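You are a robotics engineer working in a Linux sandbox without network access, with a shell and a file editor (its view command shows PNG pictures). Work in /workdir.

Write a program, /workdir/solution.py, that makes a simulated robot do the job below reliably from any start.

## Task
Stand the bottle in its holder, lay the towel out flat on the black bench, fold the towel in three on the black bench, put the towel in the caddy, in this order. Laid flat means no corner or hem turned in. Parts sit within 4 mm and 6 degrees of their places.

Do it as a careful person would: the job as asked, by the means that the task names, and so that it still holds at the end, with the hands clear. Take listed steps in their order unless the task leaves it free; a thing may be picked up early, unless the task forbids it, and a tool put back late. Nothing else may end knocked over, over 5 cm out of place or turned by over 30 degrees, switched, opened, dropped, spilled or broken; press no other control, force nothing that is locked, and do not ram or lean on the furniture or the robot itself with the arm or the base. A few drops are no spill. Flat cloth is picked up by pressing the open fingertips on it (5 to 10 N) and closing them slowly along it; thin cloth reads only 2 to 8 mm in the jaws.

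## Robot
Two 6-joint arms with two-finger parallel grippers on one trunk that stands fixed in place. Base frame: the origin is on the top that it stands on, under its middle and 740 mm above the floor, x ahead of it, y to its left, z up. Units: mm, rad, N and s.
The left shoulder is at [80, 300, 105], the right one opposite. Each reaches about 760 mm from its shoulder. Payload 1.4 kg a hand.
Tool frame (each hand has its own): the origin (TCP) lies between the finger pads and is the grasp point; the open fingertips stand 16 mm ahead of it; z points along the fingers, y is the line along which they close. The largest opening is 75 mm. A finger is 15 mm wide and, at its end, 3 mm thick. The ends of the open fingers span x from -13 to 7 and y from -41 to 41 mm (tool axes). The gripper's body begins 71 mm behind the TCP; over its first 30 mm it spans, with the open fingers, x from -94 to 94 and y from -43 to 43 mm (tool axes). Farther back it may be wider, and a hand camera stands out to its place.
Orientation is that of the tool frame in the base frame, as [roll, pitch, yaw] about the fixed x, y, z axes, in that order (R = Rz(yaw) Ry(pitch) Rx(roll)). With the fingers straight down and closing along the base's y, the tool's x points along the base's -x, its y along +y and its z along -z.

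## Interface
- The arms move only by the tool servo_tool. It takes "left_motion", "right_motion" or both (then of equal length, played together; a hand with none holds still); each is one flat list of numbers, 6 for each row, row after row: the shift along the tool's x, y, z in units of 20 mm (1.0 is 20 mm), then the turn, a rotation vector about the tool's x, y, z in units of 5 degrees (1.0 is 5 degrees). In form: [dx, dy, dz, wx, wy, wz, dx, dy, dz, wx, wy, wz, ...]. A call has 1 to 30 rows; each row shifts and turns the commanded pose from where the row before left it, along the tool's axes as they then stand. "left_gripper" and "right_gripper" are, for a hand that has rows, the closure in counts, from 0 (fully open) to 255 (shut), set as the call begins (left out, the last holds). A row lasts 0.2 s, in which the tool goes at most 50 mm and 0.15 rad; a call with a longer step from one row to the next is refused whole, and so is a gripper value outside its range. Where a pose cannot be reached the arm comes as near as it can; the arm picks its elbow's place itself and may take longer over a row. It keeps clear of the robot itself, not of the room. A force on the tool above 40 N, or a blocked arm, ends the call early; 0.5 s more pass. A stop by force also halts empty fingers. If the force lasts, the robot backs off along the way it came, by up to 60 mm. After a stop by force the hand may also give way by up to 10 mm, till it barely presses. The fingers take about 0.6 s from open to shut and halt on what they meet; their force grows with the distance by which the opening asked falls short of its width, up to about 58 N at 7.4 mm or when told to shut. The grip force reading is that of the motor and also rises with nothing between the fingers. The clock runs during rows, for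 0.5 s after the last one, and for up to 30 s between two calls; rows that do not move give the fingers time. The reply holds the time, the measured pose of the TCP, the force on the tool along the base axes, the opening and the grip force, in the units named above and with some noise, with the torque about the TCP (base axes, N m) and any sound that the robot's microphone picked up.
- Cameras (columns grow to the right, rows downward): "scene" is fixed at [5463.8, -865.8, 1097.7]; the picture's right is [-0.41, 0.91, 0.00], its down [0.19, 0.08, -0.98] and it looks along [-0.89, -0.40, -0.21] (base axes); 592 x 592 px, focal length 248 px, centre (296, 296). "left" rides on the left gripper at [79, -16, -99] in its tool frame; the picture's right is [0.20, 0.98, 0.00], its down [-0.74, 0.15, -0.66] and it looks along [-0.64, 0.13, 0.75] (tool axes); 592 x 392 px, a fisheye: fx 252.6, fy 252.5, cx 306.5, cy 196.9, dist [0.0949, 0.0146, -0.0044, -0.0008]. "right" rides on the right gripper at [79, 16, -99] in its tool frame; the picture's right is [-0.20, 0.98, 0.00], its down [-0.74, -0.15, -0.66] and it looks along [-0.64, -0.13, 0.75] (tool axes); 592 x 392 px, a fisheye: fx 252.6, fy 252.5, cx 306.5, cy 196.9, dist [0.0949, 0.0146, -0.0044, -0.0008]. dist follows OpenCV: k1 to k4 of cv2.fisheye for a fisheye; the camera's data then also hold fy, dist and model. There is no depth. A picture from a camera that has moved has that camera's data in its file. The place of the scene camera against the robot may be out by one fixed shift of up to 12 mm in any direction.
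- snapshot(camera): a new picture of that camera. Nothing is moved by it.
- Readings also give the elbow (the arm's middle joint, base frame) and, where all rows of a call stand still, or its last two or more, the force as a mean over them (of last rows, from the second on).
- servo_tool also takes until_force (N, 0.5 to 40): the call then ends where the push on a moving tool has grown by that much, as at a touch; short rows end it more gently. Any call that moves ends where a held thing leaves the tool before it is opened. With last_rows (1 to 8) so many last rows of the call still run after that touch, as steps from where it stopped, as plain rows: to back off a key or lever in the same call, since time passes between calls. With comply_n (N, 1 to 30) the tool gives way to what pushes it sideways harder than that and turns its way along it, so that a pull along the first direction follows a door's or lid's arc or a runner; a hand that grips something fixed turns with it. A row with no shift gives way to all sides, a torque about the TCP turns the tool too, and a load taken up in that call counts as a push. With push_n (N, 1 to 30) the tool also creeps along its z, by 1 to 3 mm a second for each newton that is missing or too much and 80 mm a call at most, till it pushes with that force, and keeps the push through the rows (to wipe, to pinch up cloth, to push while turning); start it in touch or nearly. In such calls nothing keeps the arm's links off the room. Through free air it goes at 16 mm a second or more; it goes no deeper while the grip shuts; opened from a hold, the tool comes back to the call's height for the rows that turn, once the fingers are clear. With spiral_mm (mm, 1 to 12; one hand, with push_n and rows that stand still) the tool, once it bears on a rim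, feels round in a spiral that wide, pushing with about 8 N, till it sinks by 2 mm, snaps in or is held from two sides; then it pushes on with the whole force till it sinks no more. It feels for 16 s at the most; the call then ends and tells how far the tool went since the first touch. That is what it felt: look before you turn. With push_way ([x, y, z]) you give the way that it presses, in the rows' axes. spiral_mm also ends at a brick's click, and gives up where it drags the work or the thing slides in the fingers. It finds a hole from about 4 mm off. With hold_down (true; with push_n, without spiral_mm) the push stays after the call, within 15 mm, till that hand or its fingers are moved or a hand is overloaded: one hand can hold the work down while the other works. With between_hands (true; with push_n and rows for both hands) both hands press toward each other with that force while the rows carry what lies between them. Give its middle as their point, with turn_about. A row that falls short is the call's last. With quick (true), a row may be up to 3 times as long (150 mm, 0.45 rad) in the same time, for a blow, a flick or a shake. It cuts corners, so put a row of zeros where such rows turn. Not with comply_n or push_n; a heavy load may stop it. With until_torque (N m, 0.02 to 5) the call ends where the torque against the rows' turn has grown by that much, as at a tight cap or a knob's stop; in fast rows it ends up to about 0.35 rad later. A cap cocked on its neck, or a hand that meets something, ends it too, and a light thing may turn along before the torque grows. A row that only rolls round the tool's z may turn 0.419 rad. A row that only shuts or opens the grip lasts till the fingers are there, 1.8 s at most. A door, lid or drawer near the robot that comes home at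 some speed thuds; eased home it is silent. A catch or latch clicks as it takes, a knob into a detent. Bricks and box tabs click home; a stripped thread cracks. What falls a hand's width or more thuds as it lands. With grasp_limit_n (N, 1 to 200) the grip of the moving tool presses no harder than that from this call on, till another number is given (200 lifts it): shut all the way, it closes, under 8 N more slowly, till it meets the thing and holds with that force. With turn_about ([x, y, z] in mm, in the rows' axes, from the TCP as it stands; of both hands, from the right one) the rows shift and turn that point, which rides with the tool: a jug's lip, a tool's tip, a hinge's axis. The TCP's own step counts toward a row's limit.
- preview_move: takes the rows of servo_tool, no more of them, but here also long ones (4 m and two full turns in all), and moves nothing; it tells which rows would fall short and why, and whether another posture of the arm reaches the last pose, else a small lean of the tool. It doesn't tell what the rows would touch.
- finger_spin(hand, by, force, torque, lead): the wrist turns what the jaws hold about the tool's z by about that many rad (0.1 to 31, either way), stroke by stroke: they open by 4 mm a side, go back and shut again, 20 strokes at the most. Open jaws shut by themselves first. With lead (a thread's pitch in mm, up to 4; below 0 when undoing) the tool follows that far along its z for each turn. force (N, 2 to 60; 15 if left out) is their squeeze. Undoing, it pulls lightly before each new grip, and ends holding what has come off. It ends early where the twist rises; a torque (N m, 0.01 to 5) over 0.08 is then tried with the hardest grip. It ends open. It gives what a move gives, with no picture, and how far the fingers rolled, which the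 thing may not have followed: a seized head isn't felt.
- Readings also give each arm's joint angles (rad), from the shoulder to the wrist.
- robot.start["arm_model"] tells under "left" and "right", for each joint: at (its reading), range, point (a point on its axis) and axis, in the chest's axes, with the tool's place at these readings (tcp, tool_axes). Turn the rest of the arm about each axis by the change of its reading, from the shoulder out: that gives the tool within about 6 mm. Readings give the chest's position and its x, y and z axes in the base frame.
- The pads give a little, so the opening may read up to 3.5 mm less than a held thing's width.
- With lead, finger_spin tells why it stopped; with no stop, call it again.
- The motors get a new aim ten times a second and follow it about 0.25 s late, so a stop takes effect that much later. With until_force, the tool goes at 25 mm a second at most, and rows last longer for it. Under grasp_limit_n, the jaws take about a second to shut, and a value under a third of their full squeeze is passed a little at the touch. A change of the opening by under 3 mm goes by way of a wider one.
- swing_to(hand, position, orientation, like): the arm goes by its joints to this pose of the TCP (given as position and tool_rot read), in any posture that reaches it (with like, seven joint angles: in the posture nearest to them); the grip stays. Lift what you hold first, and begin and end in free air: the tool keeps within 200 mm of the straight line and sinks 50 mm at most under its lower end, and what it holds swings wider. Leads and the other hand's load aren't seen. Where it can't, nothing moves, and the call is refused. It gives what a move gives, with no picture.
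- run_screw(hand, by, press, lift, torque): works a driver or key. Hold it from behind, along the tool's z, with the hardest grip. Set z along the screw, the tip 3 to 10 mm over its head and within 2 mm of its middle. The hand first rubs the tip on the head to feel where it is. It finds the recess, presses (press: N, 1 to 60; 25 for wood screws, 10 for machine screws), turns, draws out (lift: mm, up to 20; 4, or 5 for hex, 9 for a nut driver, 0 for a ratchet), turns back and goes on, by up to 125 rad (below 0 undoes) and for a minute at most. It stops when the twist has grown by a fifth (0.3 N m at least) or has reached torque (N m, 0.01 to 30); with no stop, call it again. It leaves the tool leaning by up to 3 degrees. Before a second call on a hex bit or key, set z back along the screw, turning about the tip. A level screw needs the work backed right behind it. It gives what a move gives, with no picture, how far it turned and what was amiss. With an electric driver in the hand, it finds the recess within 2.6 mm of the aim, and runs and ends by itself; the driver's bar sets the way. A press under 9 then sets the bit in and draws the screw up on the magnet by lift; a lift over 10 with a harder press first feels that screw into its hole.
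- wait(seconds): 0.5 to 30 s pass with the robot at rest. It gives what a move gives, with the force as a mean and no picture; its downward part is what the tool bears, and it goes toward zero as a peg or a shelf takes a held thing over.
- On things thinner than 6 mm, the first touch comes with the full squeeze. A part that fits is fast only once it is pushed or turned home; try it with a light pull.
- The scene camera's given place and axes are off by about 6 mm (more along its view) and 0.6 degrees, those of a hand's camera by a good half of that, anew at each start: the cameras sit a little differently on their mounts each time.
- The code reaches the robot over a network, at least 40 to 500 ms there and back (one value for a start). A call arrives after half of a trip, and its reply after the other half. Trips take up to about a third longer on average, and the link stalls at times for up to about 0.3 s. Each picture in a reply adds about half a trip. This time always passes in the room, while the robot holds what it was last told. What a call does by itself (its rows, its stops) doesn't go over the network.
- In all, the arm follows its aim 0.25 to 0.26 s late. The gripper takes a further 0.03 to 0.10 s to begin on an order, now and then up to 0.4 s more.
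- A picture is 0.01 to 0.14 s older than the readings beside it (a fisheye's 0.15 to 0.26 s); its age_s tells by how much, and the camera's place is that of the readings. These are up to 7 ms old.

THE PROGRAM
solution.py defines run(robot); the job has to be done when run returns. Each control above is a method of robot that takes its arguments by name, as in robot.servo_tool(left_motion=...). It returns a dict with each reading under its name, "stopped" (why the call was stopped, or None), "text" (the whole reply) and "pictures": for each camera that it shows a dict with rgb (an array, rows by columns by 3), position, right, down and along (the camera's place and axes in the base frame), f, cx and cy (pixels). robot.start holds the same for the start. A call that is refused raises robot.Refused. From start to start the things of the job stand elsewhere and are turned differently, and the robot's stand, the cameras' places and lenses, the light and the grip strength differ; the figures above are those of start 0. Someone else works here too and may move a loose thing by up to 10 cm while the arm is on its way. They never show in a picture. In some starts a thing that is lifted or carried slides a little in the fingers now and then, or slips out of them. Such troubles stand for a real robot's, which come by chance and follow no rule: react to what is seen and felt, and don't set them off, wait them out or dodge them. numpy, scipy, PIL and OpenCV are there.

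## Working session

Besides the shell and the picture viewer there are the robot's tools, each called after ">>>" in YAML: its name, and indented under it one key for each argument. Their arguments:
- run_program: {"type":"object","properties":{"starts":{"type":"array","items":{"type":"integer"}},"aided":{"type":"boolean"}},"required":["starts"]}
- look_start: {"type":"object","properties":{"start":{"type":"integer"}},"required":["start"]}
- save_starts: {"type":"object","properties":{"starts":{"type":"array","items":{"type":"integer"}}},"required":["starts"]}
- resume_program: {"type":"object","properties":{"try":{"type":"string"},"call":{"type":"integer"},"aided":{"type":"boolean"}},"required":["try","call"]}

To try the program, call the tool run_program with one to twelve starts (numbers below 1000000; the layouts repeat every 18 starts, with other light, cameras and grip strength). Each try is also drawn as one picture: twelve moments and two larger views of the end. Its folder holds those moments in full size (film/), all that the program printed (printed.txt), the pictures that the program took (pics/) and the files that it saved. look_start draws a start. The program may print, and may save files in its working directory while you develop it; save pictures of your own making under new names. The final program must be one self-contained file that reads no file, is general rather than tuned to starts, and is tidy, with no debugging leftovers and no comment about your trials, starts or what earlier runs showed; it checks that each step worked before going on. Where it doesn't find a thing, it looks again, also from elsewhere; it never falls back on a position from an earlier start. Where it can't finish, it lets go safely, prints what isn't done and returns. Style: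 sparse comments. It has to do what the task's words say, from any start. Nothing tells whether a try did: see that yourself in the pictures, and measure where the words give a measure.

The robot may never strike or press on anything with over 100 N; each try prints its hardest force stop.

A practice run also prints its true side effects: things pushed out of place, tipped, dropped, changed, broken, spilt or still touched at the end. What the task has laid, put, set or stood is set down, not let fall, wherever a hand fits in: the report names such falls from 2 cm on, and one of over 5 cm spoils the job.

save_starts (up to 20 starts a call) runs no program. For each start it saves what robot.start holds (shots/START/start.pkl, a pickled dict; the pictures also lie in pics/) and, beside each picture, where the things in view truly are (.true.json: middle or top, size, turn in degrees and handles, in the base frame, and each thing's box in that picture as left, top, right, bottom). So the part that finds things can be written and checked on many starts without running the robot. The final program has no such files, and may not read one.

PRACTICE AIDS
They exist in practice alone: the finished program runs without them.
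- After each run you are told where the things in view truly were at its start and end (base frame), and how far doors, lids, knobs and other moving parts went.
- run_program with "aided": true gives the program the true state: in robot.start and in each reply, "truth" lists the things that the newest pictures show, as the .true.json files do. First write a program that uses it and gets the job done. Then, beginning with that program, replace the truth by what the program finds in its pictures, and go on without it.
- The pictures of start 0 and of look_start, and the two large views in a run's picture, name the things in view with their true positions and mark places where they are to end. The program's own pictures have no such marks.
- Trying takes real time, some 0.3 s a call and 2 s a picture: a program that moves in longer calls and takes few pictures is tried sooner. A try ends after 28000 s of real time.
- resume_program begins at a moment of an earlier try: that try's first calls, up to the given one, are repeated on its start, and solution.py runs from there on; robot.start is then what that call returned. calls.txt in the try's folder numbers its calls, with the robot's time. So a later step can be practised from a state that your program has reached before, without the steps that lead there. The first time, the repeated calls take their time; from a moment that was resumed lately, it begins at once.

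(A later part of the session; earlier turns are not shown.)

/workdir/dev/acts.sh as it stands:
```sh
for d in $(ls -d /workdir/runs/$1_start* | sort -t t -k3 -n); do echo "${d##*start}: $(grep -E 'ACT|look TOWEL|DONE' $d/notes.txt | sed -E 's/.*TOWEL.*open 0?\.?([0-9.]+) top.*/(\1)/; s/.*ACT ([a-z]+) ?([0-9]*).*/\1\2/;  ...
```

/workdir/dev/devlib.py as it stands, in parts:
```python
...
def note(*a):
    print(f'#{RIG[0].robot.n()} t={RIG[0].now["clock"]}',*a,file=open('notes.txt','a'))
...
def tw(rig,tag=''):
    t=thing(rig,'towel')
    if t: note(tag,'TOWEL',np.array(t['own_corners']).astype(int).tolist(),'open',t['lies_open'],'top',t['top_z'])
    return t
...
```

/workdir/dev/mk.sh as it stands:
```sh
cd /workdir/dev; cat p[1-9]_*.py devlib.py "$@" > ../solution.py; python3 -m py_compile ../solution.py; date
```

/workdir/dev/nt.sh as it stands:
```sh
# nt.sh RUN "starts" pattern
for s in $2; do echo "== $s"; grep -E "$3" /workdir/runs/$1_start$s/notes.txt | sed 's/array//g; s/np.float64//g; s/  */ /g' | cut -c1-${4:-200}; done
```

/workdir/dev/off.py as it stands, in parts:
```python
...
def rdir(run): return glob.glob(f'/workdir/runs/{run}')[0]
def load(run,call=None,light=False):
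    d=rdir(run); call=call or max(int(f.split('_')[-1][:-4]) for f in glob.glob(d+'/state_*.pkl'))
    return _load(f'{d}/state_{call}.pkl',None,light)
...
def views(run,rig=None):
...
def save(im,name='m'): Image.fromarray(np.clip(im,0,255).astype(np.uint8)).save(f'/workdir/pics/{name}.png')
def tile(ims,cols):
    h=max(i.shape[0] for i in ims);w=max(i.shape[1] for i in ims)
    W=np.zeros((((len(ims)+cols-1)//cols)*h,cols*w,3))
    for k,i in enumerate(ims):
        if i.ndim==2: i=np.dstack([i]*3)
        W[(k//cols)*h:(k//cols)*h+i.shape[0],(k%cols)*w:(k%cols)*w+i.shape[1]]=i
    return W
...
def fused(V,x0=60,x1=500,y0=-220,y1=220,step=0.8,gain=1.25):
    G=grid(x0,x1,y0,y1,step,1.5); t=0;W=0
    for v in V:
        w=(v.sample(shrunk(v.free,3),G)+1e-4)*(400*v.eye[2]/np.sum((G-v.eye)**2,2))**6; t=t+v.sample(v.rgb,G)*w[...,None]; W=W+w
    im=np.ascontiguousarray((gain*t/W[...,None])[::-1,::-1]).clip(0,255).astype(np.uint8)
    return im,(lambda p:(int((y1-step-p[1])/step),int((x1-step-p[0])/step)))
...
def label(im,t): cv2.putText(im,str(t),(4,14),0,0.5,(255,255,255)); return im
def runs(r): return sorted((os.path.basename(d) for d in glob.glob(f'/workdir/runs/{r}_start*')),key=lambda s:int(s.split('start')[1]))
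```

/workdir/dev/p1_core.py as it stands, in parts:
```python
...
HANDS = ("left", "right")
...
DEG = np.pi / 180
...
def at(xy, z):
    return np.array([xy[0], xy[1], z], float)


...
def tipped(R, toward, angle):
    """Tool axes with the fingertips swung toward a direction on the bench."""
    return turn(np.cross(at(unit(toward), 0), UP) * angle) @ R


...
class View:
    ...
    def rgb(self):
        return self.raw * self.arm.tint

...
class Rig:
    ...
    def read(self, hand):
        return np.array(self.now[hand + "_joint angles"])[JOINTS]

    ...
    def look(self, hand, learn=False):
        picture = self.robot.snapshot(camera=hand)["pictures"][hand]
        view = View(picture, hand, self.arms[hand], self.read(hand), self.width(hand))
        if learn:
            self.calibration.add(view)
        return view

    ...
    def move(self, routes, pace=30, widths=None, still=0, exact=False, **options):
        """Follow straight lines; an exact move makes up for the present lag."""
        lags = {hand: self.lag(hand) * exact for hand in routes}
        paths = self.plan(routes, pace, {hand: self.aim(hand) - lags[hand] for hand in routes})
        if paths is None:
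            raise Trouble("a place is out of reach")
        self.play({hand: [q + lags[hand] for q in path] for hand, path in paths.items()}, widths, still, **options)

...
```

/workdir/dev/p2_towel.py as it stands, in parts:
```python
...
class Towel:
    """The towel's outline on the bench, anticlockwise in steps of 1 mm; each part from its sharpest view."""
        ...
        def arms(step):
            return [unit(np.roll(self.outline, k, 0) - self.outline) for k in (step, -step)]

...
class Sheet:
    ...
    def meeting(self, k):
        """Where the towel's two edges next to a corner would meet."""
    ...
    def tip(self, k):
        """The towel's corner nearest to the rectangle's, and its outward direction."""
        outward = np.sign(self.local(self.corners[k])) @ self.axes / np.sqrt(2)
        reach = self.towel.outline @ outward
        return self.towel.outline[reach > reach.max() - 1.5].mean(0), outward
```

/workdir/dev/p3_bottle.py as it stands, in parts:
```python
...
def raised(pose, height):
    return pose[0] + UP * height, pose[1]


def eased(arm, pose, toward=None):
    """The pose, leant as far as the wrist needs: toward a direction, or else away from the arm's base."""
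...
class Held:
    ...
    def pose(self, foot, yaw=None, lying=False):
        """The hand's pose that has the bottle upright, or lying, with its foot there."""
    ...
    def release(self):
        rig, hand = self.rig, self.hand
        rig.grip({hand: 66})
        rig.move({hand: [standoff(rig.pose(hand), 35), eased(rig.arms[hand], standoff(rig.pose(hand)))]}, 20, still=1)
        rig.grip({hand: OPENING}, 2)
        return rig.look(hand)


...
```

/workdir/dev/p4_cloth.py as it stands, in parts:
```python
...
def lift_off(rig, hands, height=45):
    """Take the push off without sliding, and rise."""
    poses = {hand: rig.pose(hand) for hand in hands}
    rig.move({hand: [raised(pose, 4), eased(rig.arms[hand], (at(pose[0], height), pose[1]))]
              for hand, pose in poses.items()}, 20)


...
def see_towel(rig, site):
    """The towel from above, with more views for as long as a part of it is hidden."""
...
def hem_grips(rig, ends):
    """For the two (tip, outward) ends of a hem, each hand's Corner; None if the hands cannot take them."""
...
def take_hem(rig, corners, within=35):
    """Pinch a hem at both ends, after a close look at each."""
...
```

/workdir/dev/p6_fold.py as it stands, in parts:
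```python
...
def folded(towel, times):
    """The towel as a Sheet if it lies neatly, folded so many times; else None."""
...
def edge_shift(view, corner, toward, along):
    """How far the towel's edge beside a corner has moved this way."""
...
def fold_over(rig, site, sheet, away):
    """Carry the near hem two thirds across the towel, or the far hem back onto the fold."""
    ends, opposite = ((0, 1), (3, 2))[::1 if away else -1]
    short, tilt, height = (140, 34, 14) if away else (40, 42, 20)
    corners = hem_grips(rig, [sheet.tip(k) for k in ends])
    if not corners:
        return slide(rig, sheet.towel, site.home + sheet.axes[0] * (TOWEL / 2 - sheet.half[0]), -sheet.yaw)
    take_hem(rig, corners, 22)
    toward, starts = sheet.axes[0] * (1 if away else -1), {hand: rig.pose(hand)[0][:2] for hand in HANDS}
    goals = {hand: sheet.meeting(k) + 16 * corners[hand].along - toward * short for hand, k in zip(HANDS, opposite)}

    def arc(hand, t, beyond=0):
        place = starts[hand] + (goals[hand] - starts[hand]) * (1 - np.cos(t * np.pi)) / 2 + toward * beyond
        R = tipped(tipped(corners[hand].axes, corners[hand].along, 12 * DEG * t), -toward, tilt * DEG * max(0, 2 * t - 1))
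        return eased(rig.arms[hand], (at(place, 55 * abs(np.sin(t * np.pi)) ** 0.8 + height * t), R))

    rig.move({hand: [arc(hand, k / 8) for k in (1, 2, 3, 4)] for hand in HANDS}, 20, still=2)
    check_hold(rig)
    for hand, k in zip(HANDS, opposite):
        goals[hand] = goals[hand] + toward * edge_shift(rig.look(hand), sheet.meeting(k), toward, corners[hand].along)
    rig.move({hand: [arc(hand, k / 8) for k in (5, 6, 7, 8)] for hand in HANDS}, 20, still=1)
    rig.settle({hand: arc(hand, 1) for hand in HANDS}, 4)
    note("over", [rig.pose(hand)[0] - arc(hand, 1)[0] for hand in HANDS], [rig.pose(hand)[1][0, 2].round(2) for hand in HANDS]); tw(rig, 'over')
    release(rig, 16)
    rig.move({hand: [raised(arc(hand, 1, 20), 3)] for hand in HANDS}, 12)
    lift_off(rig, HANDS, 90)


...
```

```bash
cd /workdir/dev; cat p2_sight.py p2_towel.py
```

```text
# ---------------------------------------------------------------- finding the hard things

BOTTLE_RADIUS, CAP_HEIGHT = 21.0, 99.0
RIM, FLOOR, HOLDER_INNER, HOLDER_OUTER = 42.0, 4.0, 23.0, 27.0
CADDY_HALF, HOLDER_PLACE, DIVIDER, BAY = np.array([173.5, 108.5]), np.array([40.0, 80.0]), 48.0, -30.0


def channels(rgb):
    return np.moveaxis(np.asarray(rgb, np.float32), -1, 0)


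def blueness(rgb):
    r, g, b = channels(rgb)
    return (b - r) / (b + 25)


def orangeness(rgb):
    r, g, b = channels(rgb)
    return np.minimum(r - b, 2.6 * np.minimum(g - b, r - g)) / (r + 20)


def redness(rgb):
    r, g, b = channels(rgb)
    return (r - np.maximum(g, b) - 0.5 * abs(g - b)) / (r + 15)


def red_in_fingers(view):
    tip, R = view.arm.pose(view.q)
    round_tip = tip + grid(-12, 13, -12, 13, 3.0, 6.0) @ R.T
    return np.mean(redness(view.sample(view.rgb, round_tip)) > 0.36) > 0.3


def blobs(mask, least):
    """The (column, row) pixels of each connected patch."""
    count, labels, stats, _ = cv2.connectedComponentsWithStats(mask.astype(np.uint8))
    return [np.argwhere(labels == k)[:, ::-1] for k in range(1, count) if stats[k, cv2.CC_STAT_AREA] >= least]


def solid_angle(view, pixels):
    ray = view.local_ray(pixels)
    return norm(np.cross(view.local_ray(pixels + [1, 0]) - ray, view.local_ray(pixels + [0, 1]) - ray)).sum()


def on_bench(point):
    return -200 < point[0] < 700 and abs(point[1]) < 850


def best_fit(score, start, spread, rounds=12, count=300):
    """Random search that narrows down, from coarse to fine edges. Gives the values and their score."""
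    rng = np.random.default_rng(0)
    mean, scatter = np.array(start, float), np.diag(np.square(spread) + 1e-9)
    for blunt in np.geomspace(3, 0.8, rounds):
        tries = mean + rng.standard_normal((count, len(mean))) @ np.linalg.cholesky(scatter).T
        top = tries[np.argsort(score(tries, blunt))[-count // 12:]]
        mean, scatter = top.mean(0), 0.7 * np.cov(top.T) + 0.3 * scatter
    return mean, score(mean[None], 1.5)[0]


class Bottle:
    """The bottle's foot and axis, fitted to its edges in one picture."""

    # Edge points as (height, radius, angle from the side facing the camera, the way into the blue).
    RINGS = np.array([(z, r, a * DEG, into) for z, r, into in ((62.5, 21, 1), (69.3, 21, -1), (92, 11.3, 1), (0.7, 19, 0))
                      for a in range(-48, 49, 12)])
    FLANKS = np.array([(z, r, side, into) for side in (-1, 1) for r, into, heights in
                       ((21, 0, range(6, 50, 5)), (11.3, 1, range(94, 105, 2))) for z in heights])

    def __init__(self, view, foot, axis, freedom):
        """freedom: rows of (shift of the foot, change of the axis) along which the guess may be out."""
        self.view, self.guess, self.freedom = view, np.r_[foot, axis], np.array(freedom, float)
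        smooth = blur(view.rgb, 0.7)
        self.image = np.dstack([np.log(smooth + 8), np.clip(blueness(smooth), 0.1, 0.5) / 0.4])
        values, self.strength = best_fit(self.score, np.zeros(len(freedom)), np.ones(len(freedom)))
        pose = self.guess + values @ self.freedom
        self.foot, self.axis = pose[:3], unit(pose[3:])

    def stands(self):
        return self.axis[2] > 0.97

    def edges(self, poses, blunt):
        foot, axis = poses[:, None, :3], unit(poses[:, None, 3:])
        side = np.cross(axis, self.view.eye - foot)
        front, graze = np.cross(unit(side), axis), np.arccos(np.minimum(self.FLANKS[:, 1] / norm(side), 1))
        spec = np.vstack([self.RINGS, self.FLANKS])
        angle = np.hstack([np.tile(self.RINGS[:, 2], (len(poses), 1)), self.FLANKS[:, 2] * graze])[..., None]
        out = front * np.cos(angle) + unit(side) * np.sin(angle)
        points = foot + axis * spec[:, :1] + out * spec[:, 1:2]
        ring = (np.arange(len(spec)) < len(self.RINGS))[:, None]
        inward = np.where(ring, axis * np.where(spec[:, 3:] < 0, -1, 1), -out) * blunt
        return points + inward, points - inward, spec[:, 3] != 0

    def score(self, values, blunt):
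        inside, outside, blue = self.edges(self.guess + values @ self.freedom, blunt)
        step = self.view.sample(self.image, inside) - self.view.sample(self.image, outside)
        fits = np.where(blue, step[..., 3], 0.7 * np.tanh(norm(step[..., :3]) * 1.5))
        return fits.mean(1) - 0.002 * np.sum(values ** 2, 1)


def caps(view):
    """Rays to blue patches that could be the bottle's cap, with their distance judged by size."""
    mask = (blueness(blur(view.rgb, 0.7)) > 0.4) & view.lens
    found = []
    for pixels in blobs(grown(shrunk(mask, 1), 1), 25):
        spread = np.linalg.eigvalsh(np.cov(pixels.T))
        if spread[1] < 4 * spread[0] and len(pixels) > 0.85 * 4 * np.pi * np.sqrt(spread.prod()):
            found.append((unit(view.ray(pixels).mean(0)), np.sqrt(420 / solid_angle(view, pixels))))
    return found


def cap_at(view, ray, distance, height):
    """The point of the ray that suits both the cap's size and its height, or None."""
    gains = np.array([ray[2] / 4, 8 / distance])
    aims = np.array([(height - view.eye[2]) / 4, 8])
    reach = gains @ aims / (gains @ gains)
    cap = view.eye + ray * reach
    return cap if on_bench(cap) and norm(gains * reach - aims) < 3 else None


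def standing_bottle(view, floor=0.0, expected=None):
    places = [cap_at(view, ray, distance, floor + CAP_HEIGHT) for ray, distance in caps(view)] + [expected]
    found = [Bottle(view, at(p, floor), UP, np.eye(6)[:3] * [[5], [5], [1]]) for p in places if p is not None]
    least = 0.19 if expected is None else 0.33
    return max((b for b in found if b.strength > least), key=lambda b: b.strength, default=None)


def fallen_bottle(view, expected=None):
    """The bottle if it lies on the bench or leans on something."""
    guesses = [(expected.foot, expected.axis)] if expected else []
    white = blur(np.log(view.rgb.min(2) + 8), 1.5)
    for ray, distance in caps(view):
        for tilt in (90 * DEG, 58 * DEG):
            cap = cap_at(view, ray, distance, BOTTLE_RADIUS * np.sin(tilt) + CAP_HEIGHT * np.cos(tilt))
            if cap is not None:
                axes = np.array([at(way(yaw * DEG) * np.sin(tilt), np.cos(tilt)) for yaw in range(0, 360, 6)])
                axis = axes[view.sample(white, cap - axes[:, None] * np.arange(45, 90, 5)[:, None]).mean(1).argmax()]
                guesses.append((cap - axis * CAP_HEIGHT, axis))
    found = []
    for foot, axis in guesses:
        side, still = unit(np.cross(UP, axis)), np.zeros(3)
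        sight = view.eye - foot
        up = np.cross(axis, side) * (0.01 if axis[2] < 0.15 else 0.12)
        found.append(Bottle(view, foot, axis, [(6, 0, 0, 0, 0, 0), (0, 6, 0, 0, 0, 0), np.r_[unit(sight) * 2, still],
                                               np.r_[-side * 10, side * 0.1], np.r_[still, up]]))
    return max((b for b in found if b.strength > 0.3 and b.axis[2] < 0.8), key=lambda b: b.strength, default=None)


def bottle_in(view, expected=None):
    """The bottle on the bench in one picture, standing or fallen, or None."""
    upright = expected and expected.stands()
    standing = standing_bottle(view, 0, expected.foot if upright else None)
    fallen = fallen_bottle(view, None if upright else expected)
    return fallen if fallen and (not standing or fallen.strength > standing.strength + 0.08) else standing


def consensus(sightings, within):
    """The weighted middle of the largest cluster of (place, weight), or None."""
    if not sightings:
        return None
    places, weights = (np.array(column) for column in zip(*sightings))
    close = norm(places[:, None] - places) < within
    best = close[np.argmax(close.sum(1) + weights / weights.sum())]
    return np.average(places[best], 0, weights[best])


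def trust(view, point):
    sight = point - view.eye
    return (sight[2] / (sight @ sight)) ** 2


def holder_in(view):
    """The middle of the holder's rim in one picture, or None."""
    smooth = blur(view.rgb, 0.6)
    orange = np.clip((orangeness(smooth) - 0.15) / 0.45, 0, 1)
    angles = np.arange(0, 360, 8) * DEG
    out = np.stack([np.cos(angles), np.sin(angles), 0 * angles], -1)

    def score(centres, blunt):
        beyond = unit(centres[0, :2] - view.eye[:2]) @ out[:, :2].T
        ways = np.vstack([out[beyond > -0.3], -out[beyond < -0.2]])
        edge = centres[:, None] + np.vstack([out[beyond > -0.3] * HOLDER_OUTER, out[beyond < -0.2] * HOLDER_INNER])
        step = view.sample(orange, edge - ways * blunt) - view.sample(orange, edge + ways * blunt)
        return step.mean(1) - 0.002 * (centres[:, 2] - RIM) ** 2

    found = [(None, 0.25)]
    for pixels in blobs(grown((orange > 0.7) & view.lens, 1), 40):
        points = view.ground(pixels, RIM)[:, :2]
        ahead = unit(points.mean(0) - view.eye[:2])
        across = np.array([-ahead[1], ahead[0]])
        middle = ahead * (np.max(points @ ahead) - HOLDER_OUTER) + across * np.mean(points @ across)
        if on_bench(middle) and 40 < np.ptp(points @ across) < 75:
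            found.append(best_fit(score, at(middle, RIM), [5, 5, 1.5]))
    return max(found, key=lambda fit: fit[1])[0]


def find_bottle(views):
    """The standing bottle, at the place on which most views agree, or None."""
    bottles = [bottle for bottle in map(standing_bottle, views) if bottle]
    if not bottles:
        return None
    bottles[0].foot = at(consensus([(b.foot[:2], trust(b.view, b.foot)) for b in bottles], 20), 0)
    return bottles[0]


def find_holder(views):
    rims = [(holder_in(view), view) for view in views]
    return consensus([(rim[:2], trust(view, rim)) for rim, view in rims if rim is not None], 15)


def towel_points(views):
    plane = grid(-60, 640, -420, 421, 4.0, 8.0)
    seen = sum(view.sample(view.free, plane) for view in views)
    red = sum(view.sample(view.free & (redness(view.rgb) > 0.33), plane) for view in views)
    return plane[red > 0.5 * seen + 0.1][:, :2]


class Caddy:
    """The caddy's pose, from the bright top edges of its walls."""

    def __init__(self, view, holder):
        plane = grid(holder[0] - 330, holder[0] + 330, holder[1] - 330, holder[1] + 330, 1.0, RIM - 2)
        level = np.log(view.sample(view.rgb.mean(2), plane) + 10)
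        ridges = np.clip(blur(level, 1.5) - blur(level, 5), -0.1, 0.1) * shrunk(view.sample(view.free, plane) > 0.99, 5)
        t = np.linspace(-1, 1, 60)[:, None]
        walls = np.vstack([t * [CADDY_HALF[0], 0] + [0, y] for y in (-CADDY_HALF[1], DIVIDER, CADDY_HALF[1])]
                          + [t * [0, CADDY_HALF[1]] + [x, 0] for x in (-CADDY_HALF[0], CADDY_HALF[0])])

        def best(yaws, shifts):
            fits = []
            for yaw in yaws:
                R = turn(UP * yaw)[:2, :2]
                cells = (walls - HOLDER_PLACE) @ R.T + shifts[:, None] + 330
                scores = cv2.remap(ridges, cells[..., ::-1].astype(np.float32), None, cv2.INTER_LINEAR).mean(1)
                fits.append((scores.max(), yaw, holder + shifts[scores.argmax()] - R @ HOLDER_PLACE))
            return max(fits, key=lambda fit: fit[0])

        yaw = best(np.arange(0, 360, 1.5) * DEG, grid(-9, 10, -9, 10, 3)[..., :2].reshape(-1, 2))[1]
        self.strength, yaw, centre = best(yaw + np.arange(-2, 2.1, 0.25) * DEG,
                                          grid(-10, 11, -10, 11, 1)[..., :2].reshape(-1, 2))
        self.view, self.holder, self.bay = view, holder, centre + BAY * way(yaw + np.pi / 2)
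        self.axes = np.array([way(wrapped(yaw, np.pi) + k * np.pi / 2) for k in (0, 1)])  # along the bay, and across


def bench_front(views):
    """How far ahead the black bench reaches."""
    strip = grid(250, 760, -220, 220, 2.0)
    off, seen = np.zeros(len(strip)), np.zeros(len(strip))
    for view in views:
        colours = view.sample(view.rgb, strip)
        shown = (view.sample(view.free, strip) > 0.99) & (redness(colours) < 0.25)
        if shown[:60].sum() > 500:
            level = np.median(colours[:60][shown[:60]].mean(1))
            off += np.sum(shown & (colours.mean(2) > 1.45 * level), 1)
            seen += shown.sum(1)
    beyond = np.convolve(off > 0.6 * seen, np.ones(7), "same") >= 4
    return strip[np.argmax(beyond) if beyond.any() else -1, 0, 0]


# ---------------------------------------------------------------- seeing the towel

TOWEL = 297.0
PLANE = grid(-80, 680, -480, 480, 1.0, 1.5)
Gap = namedtuple("Gap", "depth edge inward")  # how far the cloth falls short of a point, where it ends, the way there


def cells(points):
    return tuple(np.clip(np.round(points[..., :2] - PLANE[0, 0, :2]).astype(int), 0, np.array(PLANE.shape[:2]) - 1).T)


class Towel:
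    """The towel's outline on the bench, anticlockwise in steps of 1 mm; each part from its sharpest view."""

    def __init__(self, views):
        total, weights = 0, 0
        for view in views:
            smooth = blur(view.rgb, 0.6)
            red = redness(smooth) * view.lens
            shade = np.log(smooth[..., 0] + 5)
            shade -= np.median(shade[red > 0.36]) if np.any(red > 0.36) else 0
            trusted = np.clip(cv2.distanceTransform(np.pad(view.free, 1).astype(np.uint8), cv2.DIST_L2, 3)[1:-1, 1:-1] / 12, 0, 1)
            layers = view.sample(np.dstack([red, shade, trusted]), PLANE)
            weight = (layers[..., 2] + 1e-4) * (400 * view.eye[2] / np.sum((PLANE - view.eye) ** 2, 2)) ** 6
            total, weights = total + layers * weight[..., None], weights + weight
        red, shade, trusted = np.moveaxis(total / weights[..., None], 2, 0)
        self.views, self.seen, self.mask = views, trusted > 0.05, red > 0.36
        contours = cv2.findContours(self.mask.astype(np.uint8), cv2.RETR_EXTERNAL, cv2.CHAIN_APPROX_NONE)[0]
        contour = max(contours, key=cv2.contourArea, default=None)
        self.area = 0 if contour is None else cv2.contourArea(contour) / TOWEL ** 2
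        self.found = self.area > 0.03
        if self.found:
            self.mask = cv2.drawContours(np.zeros(self.mask.shape, np.uint8), [contour], 0, 1, -1) > 0
            self.centre = PLANE[self.mask][:, :2].mean(0)
            points = gaussian_filter1d(PLANE[contour[:, 0, 1], contour[:, 0, 0], :2], 2, 0, mode="wrap")
            run = np.r_[0, np.cumsum(norm(np.diff(points, axis=0)))]
            self.outline = np.stack([np.interp(np.arange(0, run[-1]), run, c) for c in points.T], 1)
            self.inside = shrunk(self.mask, 5)
            self.creases = np.hypot(*np.gradient(blur(shade, 1.5))) * self.inside
            self.rough = blur(self.creases, 25) / (blur(self.inside, 25) + 1e-3)
            self.hidden = ~self.seen[cells(self.outline)]

    def whole(self):
        return self.found and self.area > 0.1 and not self.hidden.any()

    def corners(self):
        """Jutting points as (quality, index, outward direction), best first."""
        def arms(step):
            return [unit(np.roll(self.outline, k, 0) - self.outline) for k in (step, -step)]

        doubt = 0
        for step, ideal, leeway in ((10, 105, 25), (22, 95, 22), (40, 92, 35)):
            back, on = arms(step)
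            angle = np.arctan2(on[:, 0] * back[:, 1] - on[:, 1] * back[:, 0], np.sum(on * back, 1)) % (2 * np.pi)
            doubt = doubt + ((angle / DEG - ideal) / leeway) ** 2
        outward = -unit(sum(arms(22)))
        rough = self.rough[cells(self.outline - outward * 18)]
        sharp = np.where(self.hidden, 0, 1 / (1 + doubt))
        peaks = np.flatnonzero((sharp == maximum_filter1d(sharp, 41, mode="wrap")) & (sharp > 0.06))
        quality = np.sqrt(sharp) / (1 + (rough / 0.008) ** 2)
        return sorted([(quality[i], i, outward[i]) for i in peaks], key=lambda corner: -corner[0])

    def hems(self):
        """Pairs of corners that may be the ends of one hem, as (quality, corner, next corner), best first."""
        corners, pairs = self.corners(), []
        smoother = self.centre - np.average(PLANE[self.mask][:, :2], 0, self.creases[self.mask] + 1e-3)
        smoother /= max(norm(smoother), 12)
        for a in corners:
            for b in corners:
                length = (b[1] - a[1]) % len(self.outline)
                span = self.outline[b[1]] - self.outline[a[1]]
                if norm(span) > 80 and length < 1.25 * TOWEL and length < len(self.outline) / 2:
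                    square = (0.5 - 0.5 * min(unit(span) @ a[2] + 0.4, 1)) * (0.5 + 0.5 * max(unit(span) @ b[2] - 0.4, -1))
                    facing_out = unit(span)[::-1] * [1, -1] @ smoother
                    pairs.append((np.sqrt(a[0] * b[0]) * min(1, square / 0.3) * np.exp(1.2 * facing_out), a, b))
        return sorted(pairs, key=lambda pair: -pair[0])

    def tip_near(self, place, outward, within=35):
        """The outline's farthest point this way round a place, or None if it is no corner."""
        near = np.flatnonzero(norm(self.outline - place) < within) if self.found else []
        if len(near):
            reach = self.outline[near] @ outward
            top = near[reach > reach.max() - 1.5]
            tip = self.outline[top].mean(0)
            if norm(tip - place) < within - 6 and not self.hidden[top].all():
                return tip
        return None


class Sheet:
    """The rectangle of this depth, a little skewed if need be, that fits the towel's smooth edges."""

    def __init__(self, towel, depth=TOWEL):
        self.towel, self.half, points = towel, np.array([depth, TOWEL]) / 2, towel.outline[::3]

        def outside(poses):
            (x, y), yaw, skew = np.moveaxis(points - poses[:, None, :2], 2, 0), poses[:, 2:3], poses[:, 3:]
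            return np.maximum(abs(x * np.cos(yaw) + y * np.sin(yaw)) - self.half[0],
                              abs(y * np.cos(yaw + skew) - x * np.sin(yaw + skew)) - self.half[1])

        def score(poses, blunt):
            out = outside(poses)
            return np.mean(sound / (1 + (out / (2.5 * blunt)) ** 2) - np.maximum(0, out - 2) / 5 - 8 * poses[:, 3:] ** 2, 1)

        steps = unit(np.roll(points, 5, 0) - points)
        sound = 1 / (1 + (towel.rough[cells(points + 15 * steps[:, ::-1] * [1, -1])] / 0.004) ** 2)
        sound /= sound.mean()
        yaw = np.angle(np.sum((steps @ [1, 1j]) ** 4)) / 4
        smoother = unit(np.average(points, 0, sound) - points.mean(0))
        pose = max((best_fit(score, np.r_[towel.centre + shift * smoother, yaw, 0], [10, 10, 0.05, 0.03], count=150)
                    for shift in (-14, 8)), key=lambda fit: fit[1])[0]
        self.centre, self.yaw = pose[:2], pose[2]
        self.misfit = np.percentile(abs(outside(pose[None])), 95)
        self.axes = np.array([way(self.yaw + pose[3]), way(self.yaw + np.pi / 2)])
        self.corners = self.point(np.array([[-1, 1], [-1, -1], [1, -1], [1, 1]]) * self.half)  # from the near left

    def point(self, local):
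        return self.centre + np.asarray(local) @ self.axes

    def local(self, point):
        return (point - self.centre) @ np.linalg.inv(self.axes)

    def side(self, k):
        """Points along the near, right, far or left side, with both of its corners."""
        return np.linspace(self.corners[k], self.corners[(k + 1) % 4], 5)

    def meeting(self, k):
        """Where the towel's two edges next to a corner would meet."""
        offsets, normals, shifts = self.towel.outline - self.corners[k], [], []
        for side in (self.corners[k - 1] - self.corners[k], self.corners[(k + 1) % 4] - self.corners[k]):
            along, normal = offsets @ unit(side), left_of(unit(side))
            stretch = offsets[(along > 35) & (along < min(90, norm(side) - 20)) & (abs(offsets @ normal) < 25)]
            normals.append(normal)
            shifts.append(np.median(stretch @ normal) if len(stretch) else 0)
        return self.corners[k] + np.linalg.solve(normals, shifts)

    def gap(self, point):
        distance = norm(self.towel.outline - point)
        edge = self.towel.outline[distance < distance.min() * 1.03 + 0.5].mean(0)
        return Gap(0 if self.towel.mask[cells(point)] else distance.min(), edge, unit(edge - point))

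    def worst(self, k):
        return max(self.gap(point).depth for point in self.side(k))

    def faults(self):
        """Where a hem or a corner stands up or is turned in, worst first."""
        found = []
        for k in range(4):
            corner, *hem = map(self.gap, self.side(k)[:-1])
            corner = corner if corner.depth > 25 else self.gap(self.meeting(k))
            found += [gap for gap in hem if gap.depth > 9] + [corner] * bool(corner.depth > 7.3)
        return sorted(found, key=lambda gap: -gap.depth)

    def tip(self, k):
        """The towel's corner nearest to the rectangle's, and its outward direction."""
        outward = np.sign(self.local(self.corners[k])) @ self.axes / np.sqrt(2)
        reach = self.towel.outline @ outward
        return self.towel.outline[reach > reach.max() - 1.5].mean(0), outward
```

```bash
cd /workdir/dev; sed -i 's/    take_hem(rig, corners, 22)/    take_hem(rig, corners, 30)/' p6_fold.py; sh acts.sh 054; sh nt.sh 054 "0 2 3 4 5 6" "over|folded|shift|pinched" 260 | tail -120
```

```text
0: (36) open (77) again74 (74) wipe74 (85) again71 (96) flatten8 (96) flatten8 (95) flatten8 (96) flat fold1 (65) (65) again123 (96) flatten9 (96) flat fold1 (67) fold2 (34) (34) stow (34) DONE 
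1: (3) open (91) again64 (98) flatten11 (98) flatten9 (98) flatten9 (97) flatten8 (98) flat fold1 (66) fold2 (33) (33) stow (34) DONE 
2: (35) open (95) slide (95) flatten12 (96) flatten10 (96) flatten10 (97) flatten9 (97) flatten8 (97) flat fold1 (63) fold2 (33) (33) stow (37) DONE 
3: (35) open (89) again53 (91) wipe30 (91) wipe30 (91) wipe30 (95) again51 (9) wipe44 (9) wipe31 (9) wipe31 (87) wipe42 (88) again37 (98) flatten14 (98) flatten10 (98) flatten10 (98) flatten9 (98) slide (98) flat fold1 (65) fold2 (35) (35) stow (33) DONE 
4: (4) open (71) slide (72) wipe25 (75) again95 (72) wipe91 (72) wipe92 (72) again92 (97) flatten9 (97) flatten9 (97) flat fold1 (68) fold2 (34) (34) stow (37) DONE 
5: (34) open (99) slide (98) flatten9 (98) flatten8 (98) flat fold1 (64) fold2 (33) (33) stow (32) DONE 
7: DONE 
9: (36) open (93) again52 (98) flatten10 (98) flatten10 (98) flatten10 (98) flat fold1 (64) fold2 (35) (35) stow (35) DONE 
12: (35) open (94) flatten18 (99) flatten11 (98) wipe11 (98) flatten8 (98) flatten7 (98) flat fold1 (65) fold2 (32) (32) stow (34) DONE 
15: (37) open (92) again64 (98) flatten10 (98) flatten9 (98) flat fold1 (98) fold1 (98) fold1 (98) fold1 (98) (98) flatten8 (98) flatten8 (98) flat fold1 (98) fold1 (98) fold1 (98) fold1 (98) (98) flatten9 (98) flatten8 (98) flat fold1 (98) fold1 (98) fold1 (98) fold1 (98) (98) flatten8 (98) flat fold1 (98) fold1 (98) fold1 (98) fold1 (98) DONE 
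16: (32) open (98) flatten11 (98) flatten7 (97) slide (96) flat fold1 (66) fold2 (35) (35) stow (33) DONE 
17: (36) open (96) flatten10 (97) flatten8 (97) flatten10 (97) slide (98) flat fold1 (66) fold2 (34) (34) stow (36) DONE 
== 0
#61 t=104.7 pinched [2.5, 2.2]
#102 t=195.9 pinched [1.9, 2.4]
#144 t=282.5 folded 0 289 6.7
#152 t=296.9 pinched [2.9, 2.0]
#154 t=299.5 shift 71 -6.1
#155 t=299.5 shift 61 -24.2
#156 t=302.4 over [([ 1.3, -0.1, 1.4]), ([-1.2, -0.3, 2.4])] [(-0.52), (-0.52)]
#156 t=302.4 over TOWEL [[304, 153, 19], [433, 122, 11], [406, -160, 13], [284, -142, 22]] open 0.64 top 32.0
#162 t=314.1 folded 1 190 12.4
#162 t=314.1 folded 0 190 None
 raise Trouble("the towel is not neatly folded")
<run_path>.Trouble: the towel is not neatly folded
#176 t=342.2 pinched [2.1, 1.9]
#196 t=389.1 folded 0 287 3.5
#204 t=403.4 pinched [2.2, 2.2]
#206 t=406.2 shift 61 -24.4
#207 t=406.2 shift 61 -12.0
#208 t=409.2 over [([ 2.4, -0.1, 0.1]), ([ 0.8, 0.4, -0.3])] [(-0.51), (-0.52)]
#208 t=409.2 over TOWEL [[405, 176, 1], [284, 134, 19], [291, -140, 10], [432, -120, 1]] open 0.67 top 29.0
#214 t=420.0 folded 1 197 3.8
#214 t=420.0 folded 1 197 3.8
#222 t=435.0 pinched [1.8, 2.2]
#224 t=437.8 shift 60 -9.0
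#225 t=437.8 shift 60 -3.4
#226 t=440.8 over [([0.8, 2. , 1.7]), ([ 0.1, -0.7, 0.1])] [(0.65), (0.6)]
#226 t=440.8 over TOWEL [[271, 155, 17], [303, 136, 16], [308, -133, 15], [280, -134, 15]] open 0.34 top 31.0
#233 t=452.8 folded 2 95 6.3
#236 t=461.3 folded 2 95 6.3
#241 t=472.0 pinched [3.3]
== 2
#60 t=103.2 pinched [2.4, 2.5]
#131 t=250.8 folded 0 288 4.8
#139 t=265.0 pinched [1.9, 2.1]
#141 t=267.6 shift 60 -2.2
#142 t=267.6 shift 62 -8.5
#144 t=271.6 over [([-0.8, -1.4, 0. ]), ([0.7, 2.6, 1.5])] [(-0.53), (-0.5)]
#144 t=271.6 over TOWEL [[448, 153, 1], [433, -135, 9], [302, -141, 8], [309, 145, 19]] open 0.63 top 32.0
#150 t=282.3 folded 1 183 8.3
#150 t=282.3 folded 1 183 8.3
#158 t=296.9 pinched [2.2, 2.4]
#160 t=299.7 shift 60 -7.1
#161 t=299.7 shift 60 -5.5
#162 t=302.7 over [([1.5, 0.1, 0.9]), ([-0.9, 0.4, 2. ])] [(0.57), (0.66)]
#162 t=302.7 over TOWEL [[337, 156, 15], [289, -133, 19], [280, -135, 4], [312, 151, 16]] open 0.32 top 31.0
#169 t=319.6 folded 2 92 6.2
#174 t=330.2 folded 2 92 6.2
#179 t=341.1 pinched [6.9]
== 3
#60 t=117.3 pinched [2.3, 1.7]
#79 t=160.5 pinched [2.2, 1.6]
#152 t=265.6 pinched [1.8, 1.8]
#229 t=396.9 pinched [2.2, 2.0]
#290 t=532.0 folded 0 291 6.9
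#298 t=548.3 pinched [2.8, 1.8]
#300 t=551.3 shift 61 -4.2
#301 t=551.3 shift 61 -8.5
#305 t=558.5 over [([-1. , -2.3, 3.2]), ([ 1.2, 1.5, -0. ])] [(-0.52), (-0.53)]
#305 t=558.5 over TOWEL [[293, -140, 20], [278, 141, 20], [416, 147, 1], [409, -145, 10]] open 0.64 top 30.0
#311 t=575.4 folded 1 191 4.6
#311 t=575.4 folded 1 191 4.6
#319 t=591.9 pinched [2.0, 1.8]
#321 t=594.9 shift 60 -9.3
#322 t=594.9 shift 60 -14.5
#324 t=599.7 over [([ 1.5, -2.3, -1.3]), ([-0.5, 0.6, -0.8])] [(0.59), (0.66)]
#324 t=599.7 over TOWEL [[326, -141, 10], [333, 141, 3], [296, 147, 10], [258, -132, 29]] open 0.34 top 30.0
#331 t=612.5 folded 2 98 3.1
#334 t=622.0 folded 2 98 3.1
#339 t=633.2 pinched [2.7]
== 4
#62 t=128.7 pinched [2.5, 2.1]
#125 t=289.2 pinched [2.0, 2.3]
#157 t=370.7 folded 0 289 3.8
#165 t=389.1 pinched [1.8, 2.5]
#167 t=392.2 shift 60 3.4
#168 t=392.2 shift 61 -9.3
#169 t=396.5 over [([1. , 1.5, 1.3]), ([ 1. , 2.3, -1.1])] [(-0.51), (-0.51)]
#169 t=396.5 over TOWEL [[313, 151, 19], [430, 137, 12], [427, -156, 8], [301, -140, 24]] open 0.66 top 27.0
#175 t=408.7 folded 1 199 5.1
#175 t=408.7 folded 1 199 5.1
#183 t=427.0 pinched [1.9, 2.1]
#185 t=430.2 shift 60 -35.5
#186 t=430.2 shift 60 -12.0
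#188 t=435.6 over [([ 0.9, -1.8, 2.2]), ([ 0.1, 2.4, -0.4])] [(0.63), (0.63)]
#188 t=435.6 over TOWEL [[360, 151, 4], [305, 140, 27], [293, -152, 13], [343, -133, 11]] open 0.33 top 32.0
#195 t=449.2 folded 2 95 3.9
#198 t=459.5 folded 2 95 3.9
#203 t=471.9 pinched [2.9]
== 5
#59 t=114.1 pinched [1.6, 3.3]
#99 t=200.9 folded 0 290 4.3
#107 t=217.5 pinched [2.1, 2.5]
#109 t=220.5 shift 60 -13.9
#110 t=220.5 shift 61 -8.7
#111 t=224.2 over [([2.1, 0.3, 1.5]), ([-0.2, 1.5, 0.6])] [(-0.52), (-0.51)]
#111 t=224.2 over TOWEL [[450, 148, 5], [452, -142, 9], [315, -150, 11], [317, 141, 20]] open 0.64 top 28.0
#117 t=240.3 folded 1 192 1.8
#117 t=240.3 folded 1 192 1.8
#125 t=256.9 pinched [2.0, 2.2]
#127 t=259.8 shift 60 -7.8
#128 t=259.8 shift 60 -7.8
#129 t=263.5 over [([-0.6, -1.1, 0.9]), ([-0.6, 2.1, 0.2])] [(0.63), (0.62)]
#129 t=263.5 over TOWEL [[309, 143, 18], [314, -149, 18], [360, -148, 18], [351, 141, 10]] open 0.34 top 38.0
#136 t=280.9 folded 2 98 4.6
#141 t=292.7 folded 2 98 4.6
#146 t=304.8 pinched [4.3]
== 6grep: /workdir/runs/054_start6/notes.txt: No such file or directory
```

```bash
cd /workdir/dev; cat > q.py <<'E'
from off import *
import re
ims=[]
for run in runs('054'):
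    txt=open(rdir(run)+'/notes.txt').read()
    for m in re.finditer(r'#(\d+) t=\S+ folded 1 (\d+) (\S+)',txt):
        c=int(m[1])
        if (run,c) in [i[0] for i in ims]: continue
        if not os.path.exists(rdir(run)+f'/state_{c}.pkl'): continue
        o=load(run,c,light=True).site.views
        if Towel(o).area>0.8: continue
        im,px=fused(o,210,490,-190,190,0.8,1.5)
        ims.append(((run,c),label(im,f'{run} #{c} {m[2]}')))
save(tile([i[1] for i in ims],3))
E
python3 q.py
```

```text
(no output)
```

View /workdir/pics/m.png

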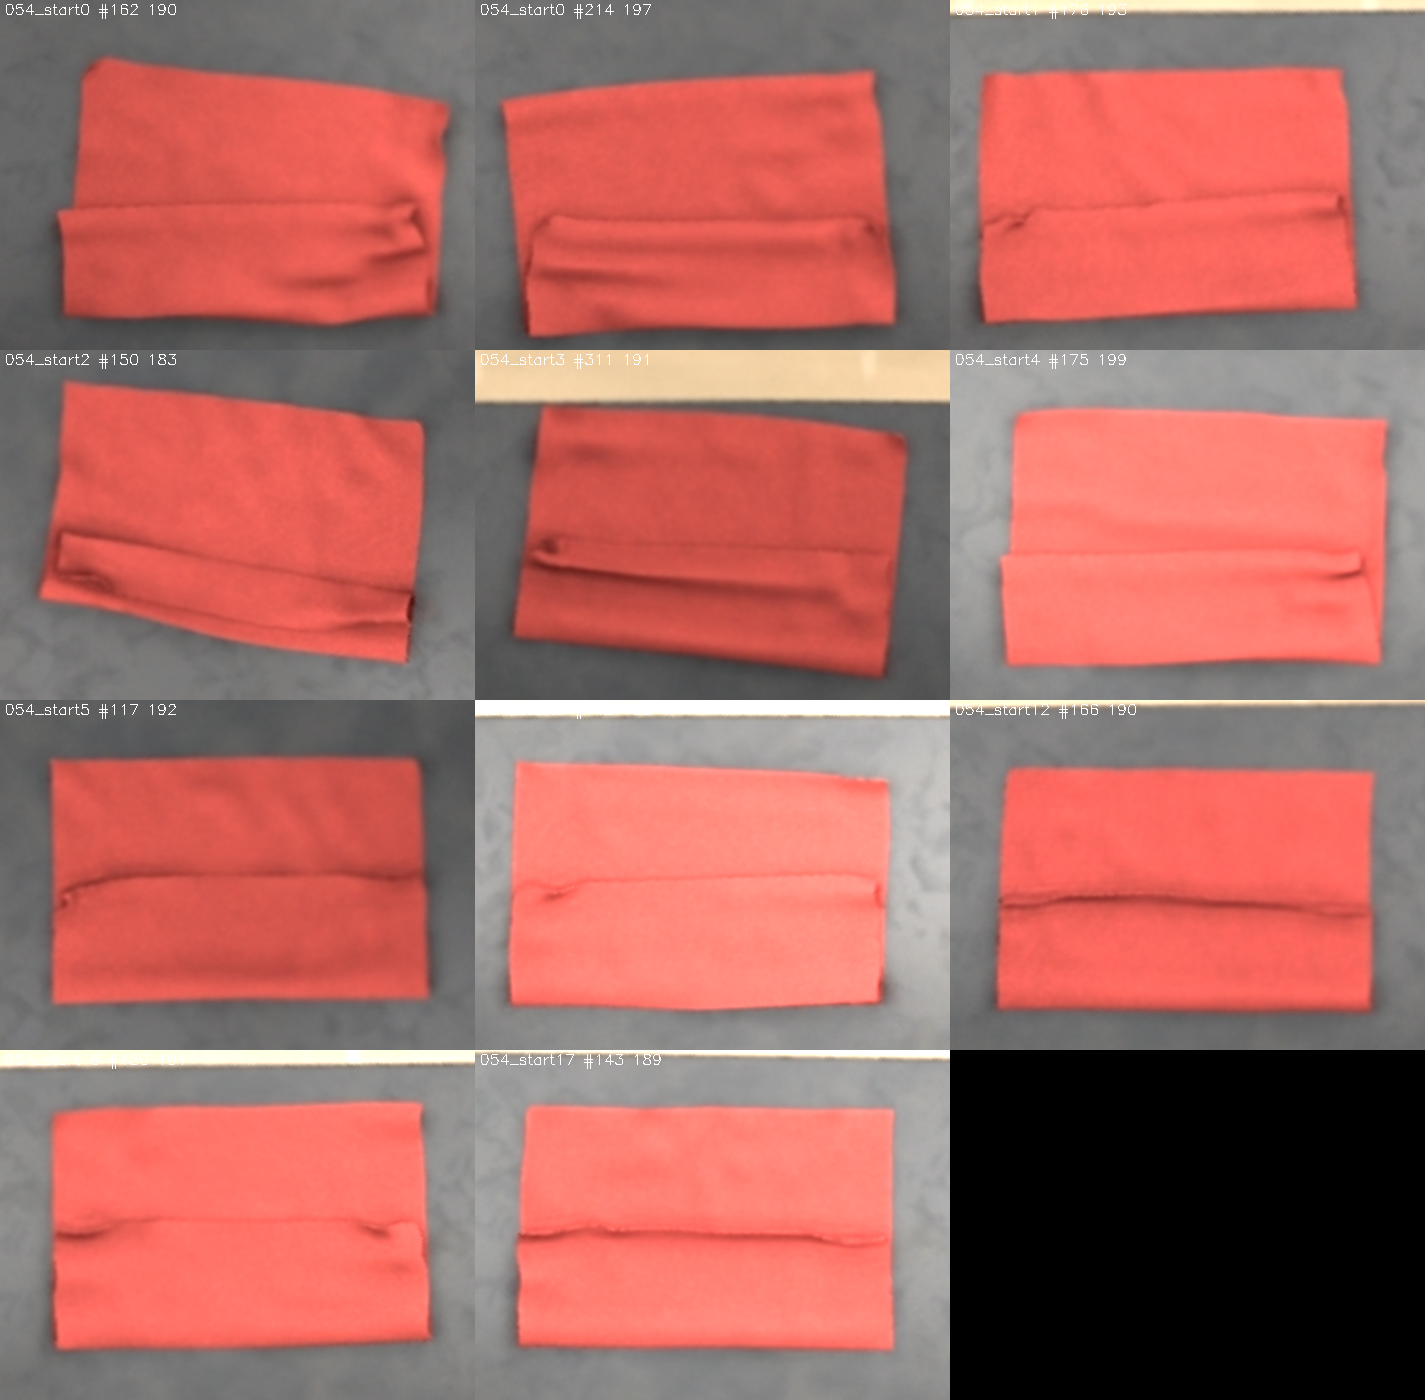

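```bash
cd /workdir/dev; cat > t11.py <<'E'
def fold_test(rig, site, sheet, V):
    ends, opposite = (0, 1), (3, 2)
    corners = hem_grips(rig, [sheet.tip(k) for k in ends])
    take_hem(rig, corners, 30)
    rig.look('left'); rig.look('right')
    short, tilt, height = 140,34,14
    toward, starts = sheet.axes[0], {hand: rig.pose(hand)[0][:2] for hand in HANDS}
    goals = {hand: sheet.meeting(k) + 16 * corners[hand].along - toward * short for hand, k in zip(HANDS, opposite)}
    note('starts',starts,'goals',goals)
    def arc(hand, t, beyond=0):
        place = starts[hand] + (goals[hand] - starts[hand]) * (1 - np.cos(t * np.pi)) / 2 + toward * beyond
        R = tipped(tipped(corners[hand].axes, corners[hand].along, 12 * DEG * t), -toward, tilt * DEG * max(0, 2 * t - 1))
        return eased(rig.arms[hand], (at(place, 55 * abs(np.sin(t * np.pi)) ** 0.8 + height * t), R))
    for k in range(1,9):
        rig.move({hand: [arc(hand, k / 8)] for hand in HANDS}, 20, still=1)
        v=[rig.look(h) for h in HANDS]; note(k,[rig.pose(h)[0] for h in HANDS]); tw(rig)
        if k==4:
            for hand, j, view in zip(HANDS, opposite, v):
                goals[hand] = goals[hand] + toward * edge_shift(view, sheet.meeting(j), toward, corners[hand].along)
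    release(rig, 16)
    rig.look('left'); rig.look('right')
    rig.move({hand: [raised(arc(hand, 1, 20), 3)] for hand in HANDS}, 12)
    rig.look('left'); rig.look('right')
    lift_off(rig, HANDS, 90)
def go(rig):
    site=rig.site; site.towel=Towel(site.views)
    fold_test(rig,site,folded(site.towel,0),None)
    folded(see_towel(rig,site),1)
E
sh mk.sh t11.py
```

```text
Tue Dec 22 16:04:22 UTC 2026
```

>>> resume_program:
  try: "054_start2"
  call: 131
  aided: true

```text
start 2: the program ran to its end; ended at 292 s after 44 calls; force stops 0; side effects: none; picture: runs/060_start2/film.png
truly, at the start (base frame, mm): lens cleaner bottle middle [423.0, 70.0, 53.0], turned 75.0 degrees; towel middle [119.0, -116.0, 14.0], its own corners [[84.0, -51.0, 1.0], [49.0, -119.0, 1.0], [236.0, -140.0, 1.0], [206.0, -3.0, 1.0]], 35% lying open; black bench top [275.0, -300.0, 0.0], turned -90.0 degrees; caddy top [135.0, -600.0, 4.0], turned -90.0 degrees; caddy middle [135.0, -630.0, 21.0], turned -90.0 degrees
truly, at the end (base frame, mm): towel middle [320.0, 7.0, 3.0], its own corners [[428.0, 161.0, 1.0], [438.0, -128.0, 9.0], [294.0, -145.0, 5.0], [256.0, 144.0, 14.0]], 64% lying open; black bench top [275.0, -300.0, 0.0], turned -90.0 degrees; caddy top [135.0, -600.0, 4.0], turned -90.0 degrees
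```

```bash
cd /workdir/dev; cat ../runs/060_start2/notes.txt | sed 's/array//g' | cut -c1-220; cat > film.py <<'E'
from off import *
# film.py RUN hand first last cols : crops round the fingers
run,hand=sys.argv[1:3]
V=[v for v in views(run) if v.hand==hand][int(sys.argv[3]):int(sys.argv[4])]
ims=[label(cv2.resize(np.clip(v.rgb[30:330,130:490]*1.3,0,255).astype(np.uint8),None,fx=1.1,fy=1.1),v.i) for v in V]
save(tile(ims,int(sys.argv[5])))
E
python3 film.py 060_start2 left 0 13 4
```

```text
from 054_start2 131 look
#131 t=250.9 folded 0 288 4.8
#135 t=262.6 corner left [159.7 136. ] [165.8 137.6]
#136 t=262.6 corner right [ 157.8 -143.7] [ 156.9 -141. ]
#139 t=268.8 pinched [2.0, 2.2]
#141 t=268.8 starts {'left': ([178.1, 122.6]), 'right': ([ 170.2, -126.5])} goals {'left': ([309.1, 125.6]), 'right': ([ 308.9, -135.6])}
#144 t=270.1 1 [([183.9, 125.2,  23.1]), ([ 175.5, -128.8,   25.2])]
#144 t=270.1  TOWEL [[428, 161, 1], [438, -128, 9], [179, -142, 22], [179, 140, 36]] open 0.92 top 36.0
#147 t=271.5 2 [([198.5, 126.2,  43.4]), ([ 187.7, -130.4,   42.6])]
#147 t=271.5  TOWEL [[428, 161, 1], [438, -128, 9], [191, -143, 38], [194, 142, 56]] open 0.87 top 56.0
#150 t=272.9 3 [([218.8, 125.4,  56.3]), ([ 211.6, -130.7,   55.6])]
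#150 t=272.9  TOWEL [[428, 161, 1], [438, -128, 9], [215, -142, 52], [215, 141, 69]] open 0.79 top 69.0
#153 t=274.3 4 [([243.3, 124.8,  61.1]), ([ 239.3, -133. ,   62.5])]
#153 t=274.3  TOWEL [[428, 161, 1], [439, -128, 9], [243, -144, 58], [239, 142, 73]] open 0.72 top 73.0
#153 t=274.3 shift 60 -11.8
#153 t=274.3 shift 63 -8.8
#156 t=276.0 5 [([262.4, 125.4,  59.9]), ([ 258.9, -133.6,   59.8])]
#156 t=276.0  TOWEL [[428, 161, 1], [439, -128, 9], [262, -144, 54], [260, 143, 72]] open 0.68 top 72.0
#159 t=277.4 6 [([281.5, 125.1,  53.7]), ([ 280.5, -135.3,   51. ])]
#159 t=277.4  TOWEL [[428, 161, 1], [439, -128, 9], [284, -144, 45], [282, 143, 64]] open 0.66 top 64.0
#162 t=278.8 7 [([295.9, 126.6,  38.9]), ([ 295.1, -134.7,   36.2])]
#162 t=278.8  TOWEL [[428, 161, 1], [439, -128, 9], [298, -144, 30], [299, 146, 48]] open 0.64 top 50.0
#165 t=280.1 8 [([299.5, 126. ,  15.1]), ([ 300. , -133.3,   14.1])]
#165 t=280.1  TOWEL [[428, 161, 1], [438, -128, 9], [301, -142, 7], [303, 146, 23]] open 0.64 top 35.0
#175 t=291.7 look TOWEL [[428, 161, 1], [438, -128, 9], [294, -145, 5], [256, 144, 14]] open 0.64 top 17.0
#175 t=291.7 MARK look
#175 t=291.7 folded 1 189 4.2
#175 t=291.7 MARK end
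#175 t=291.7 real time in calls 151
```

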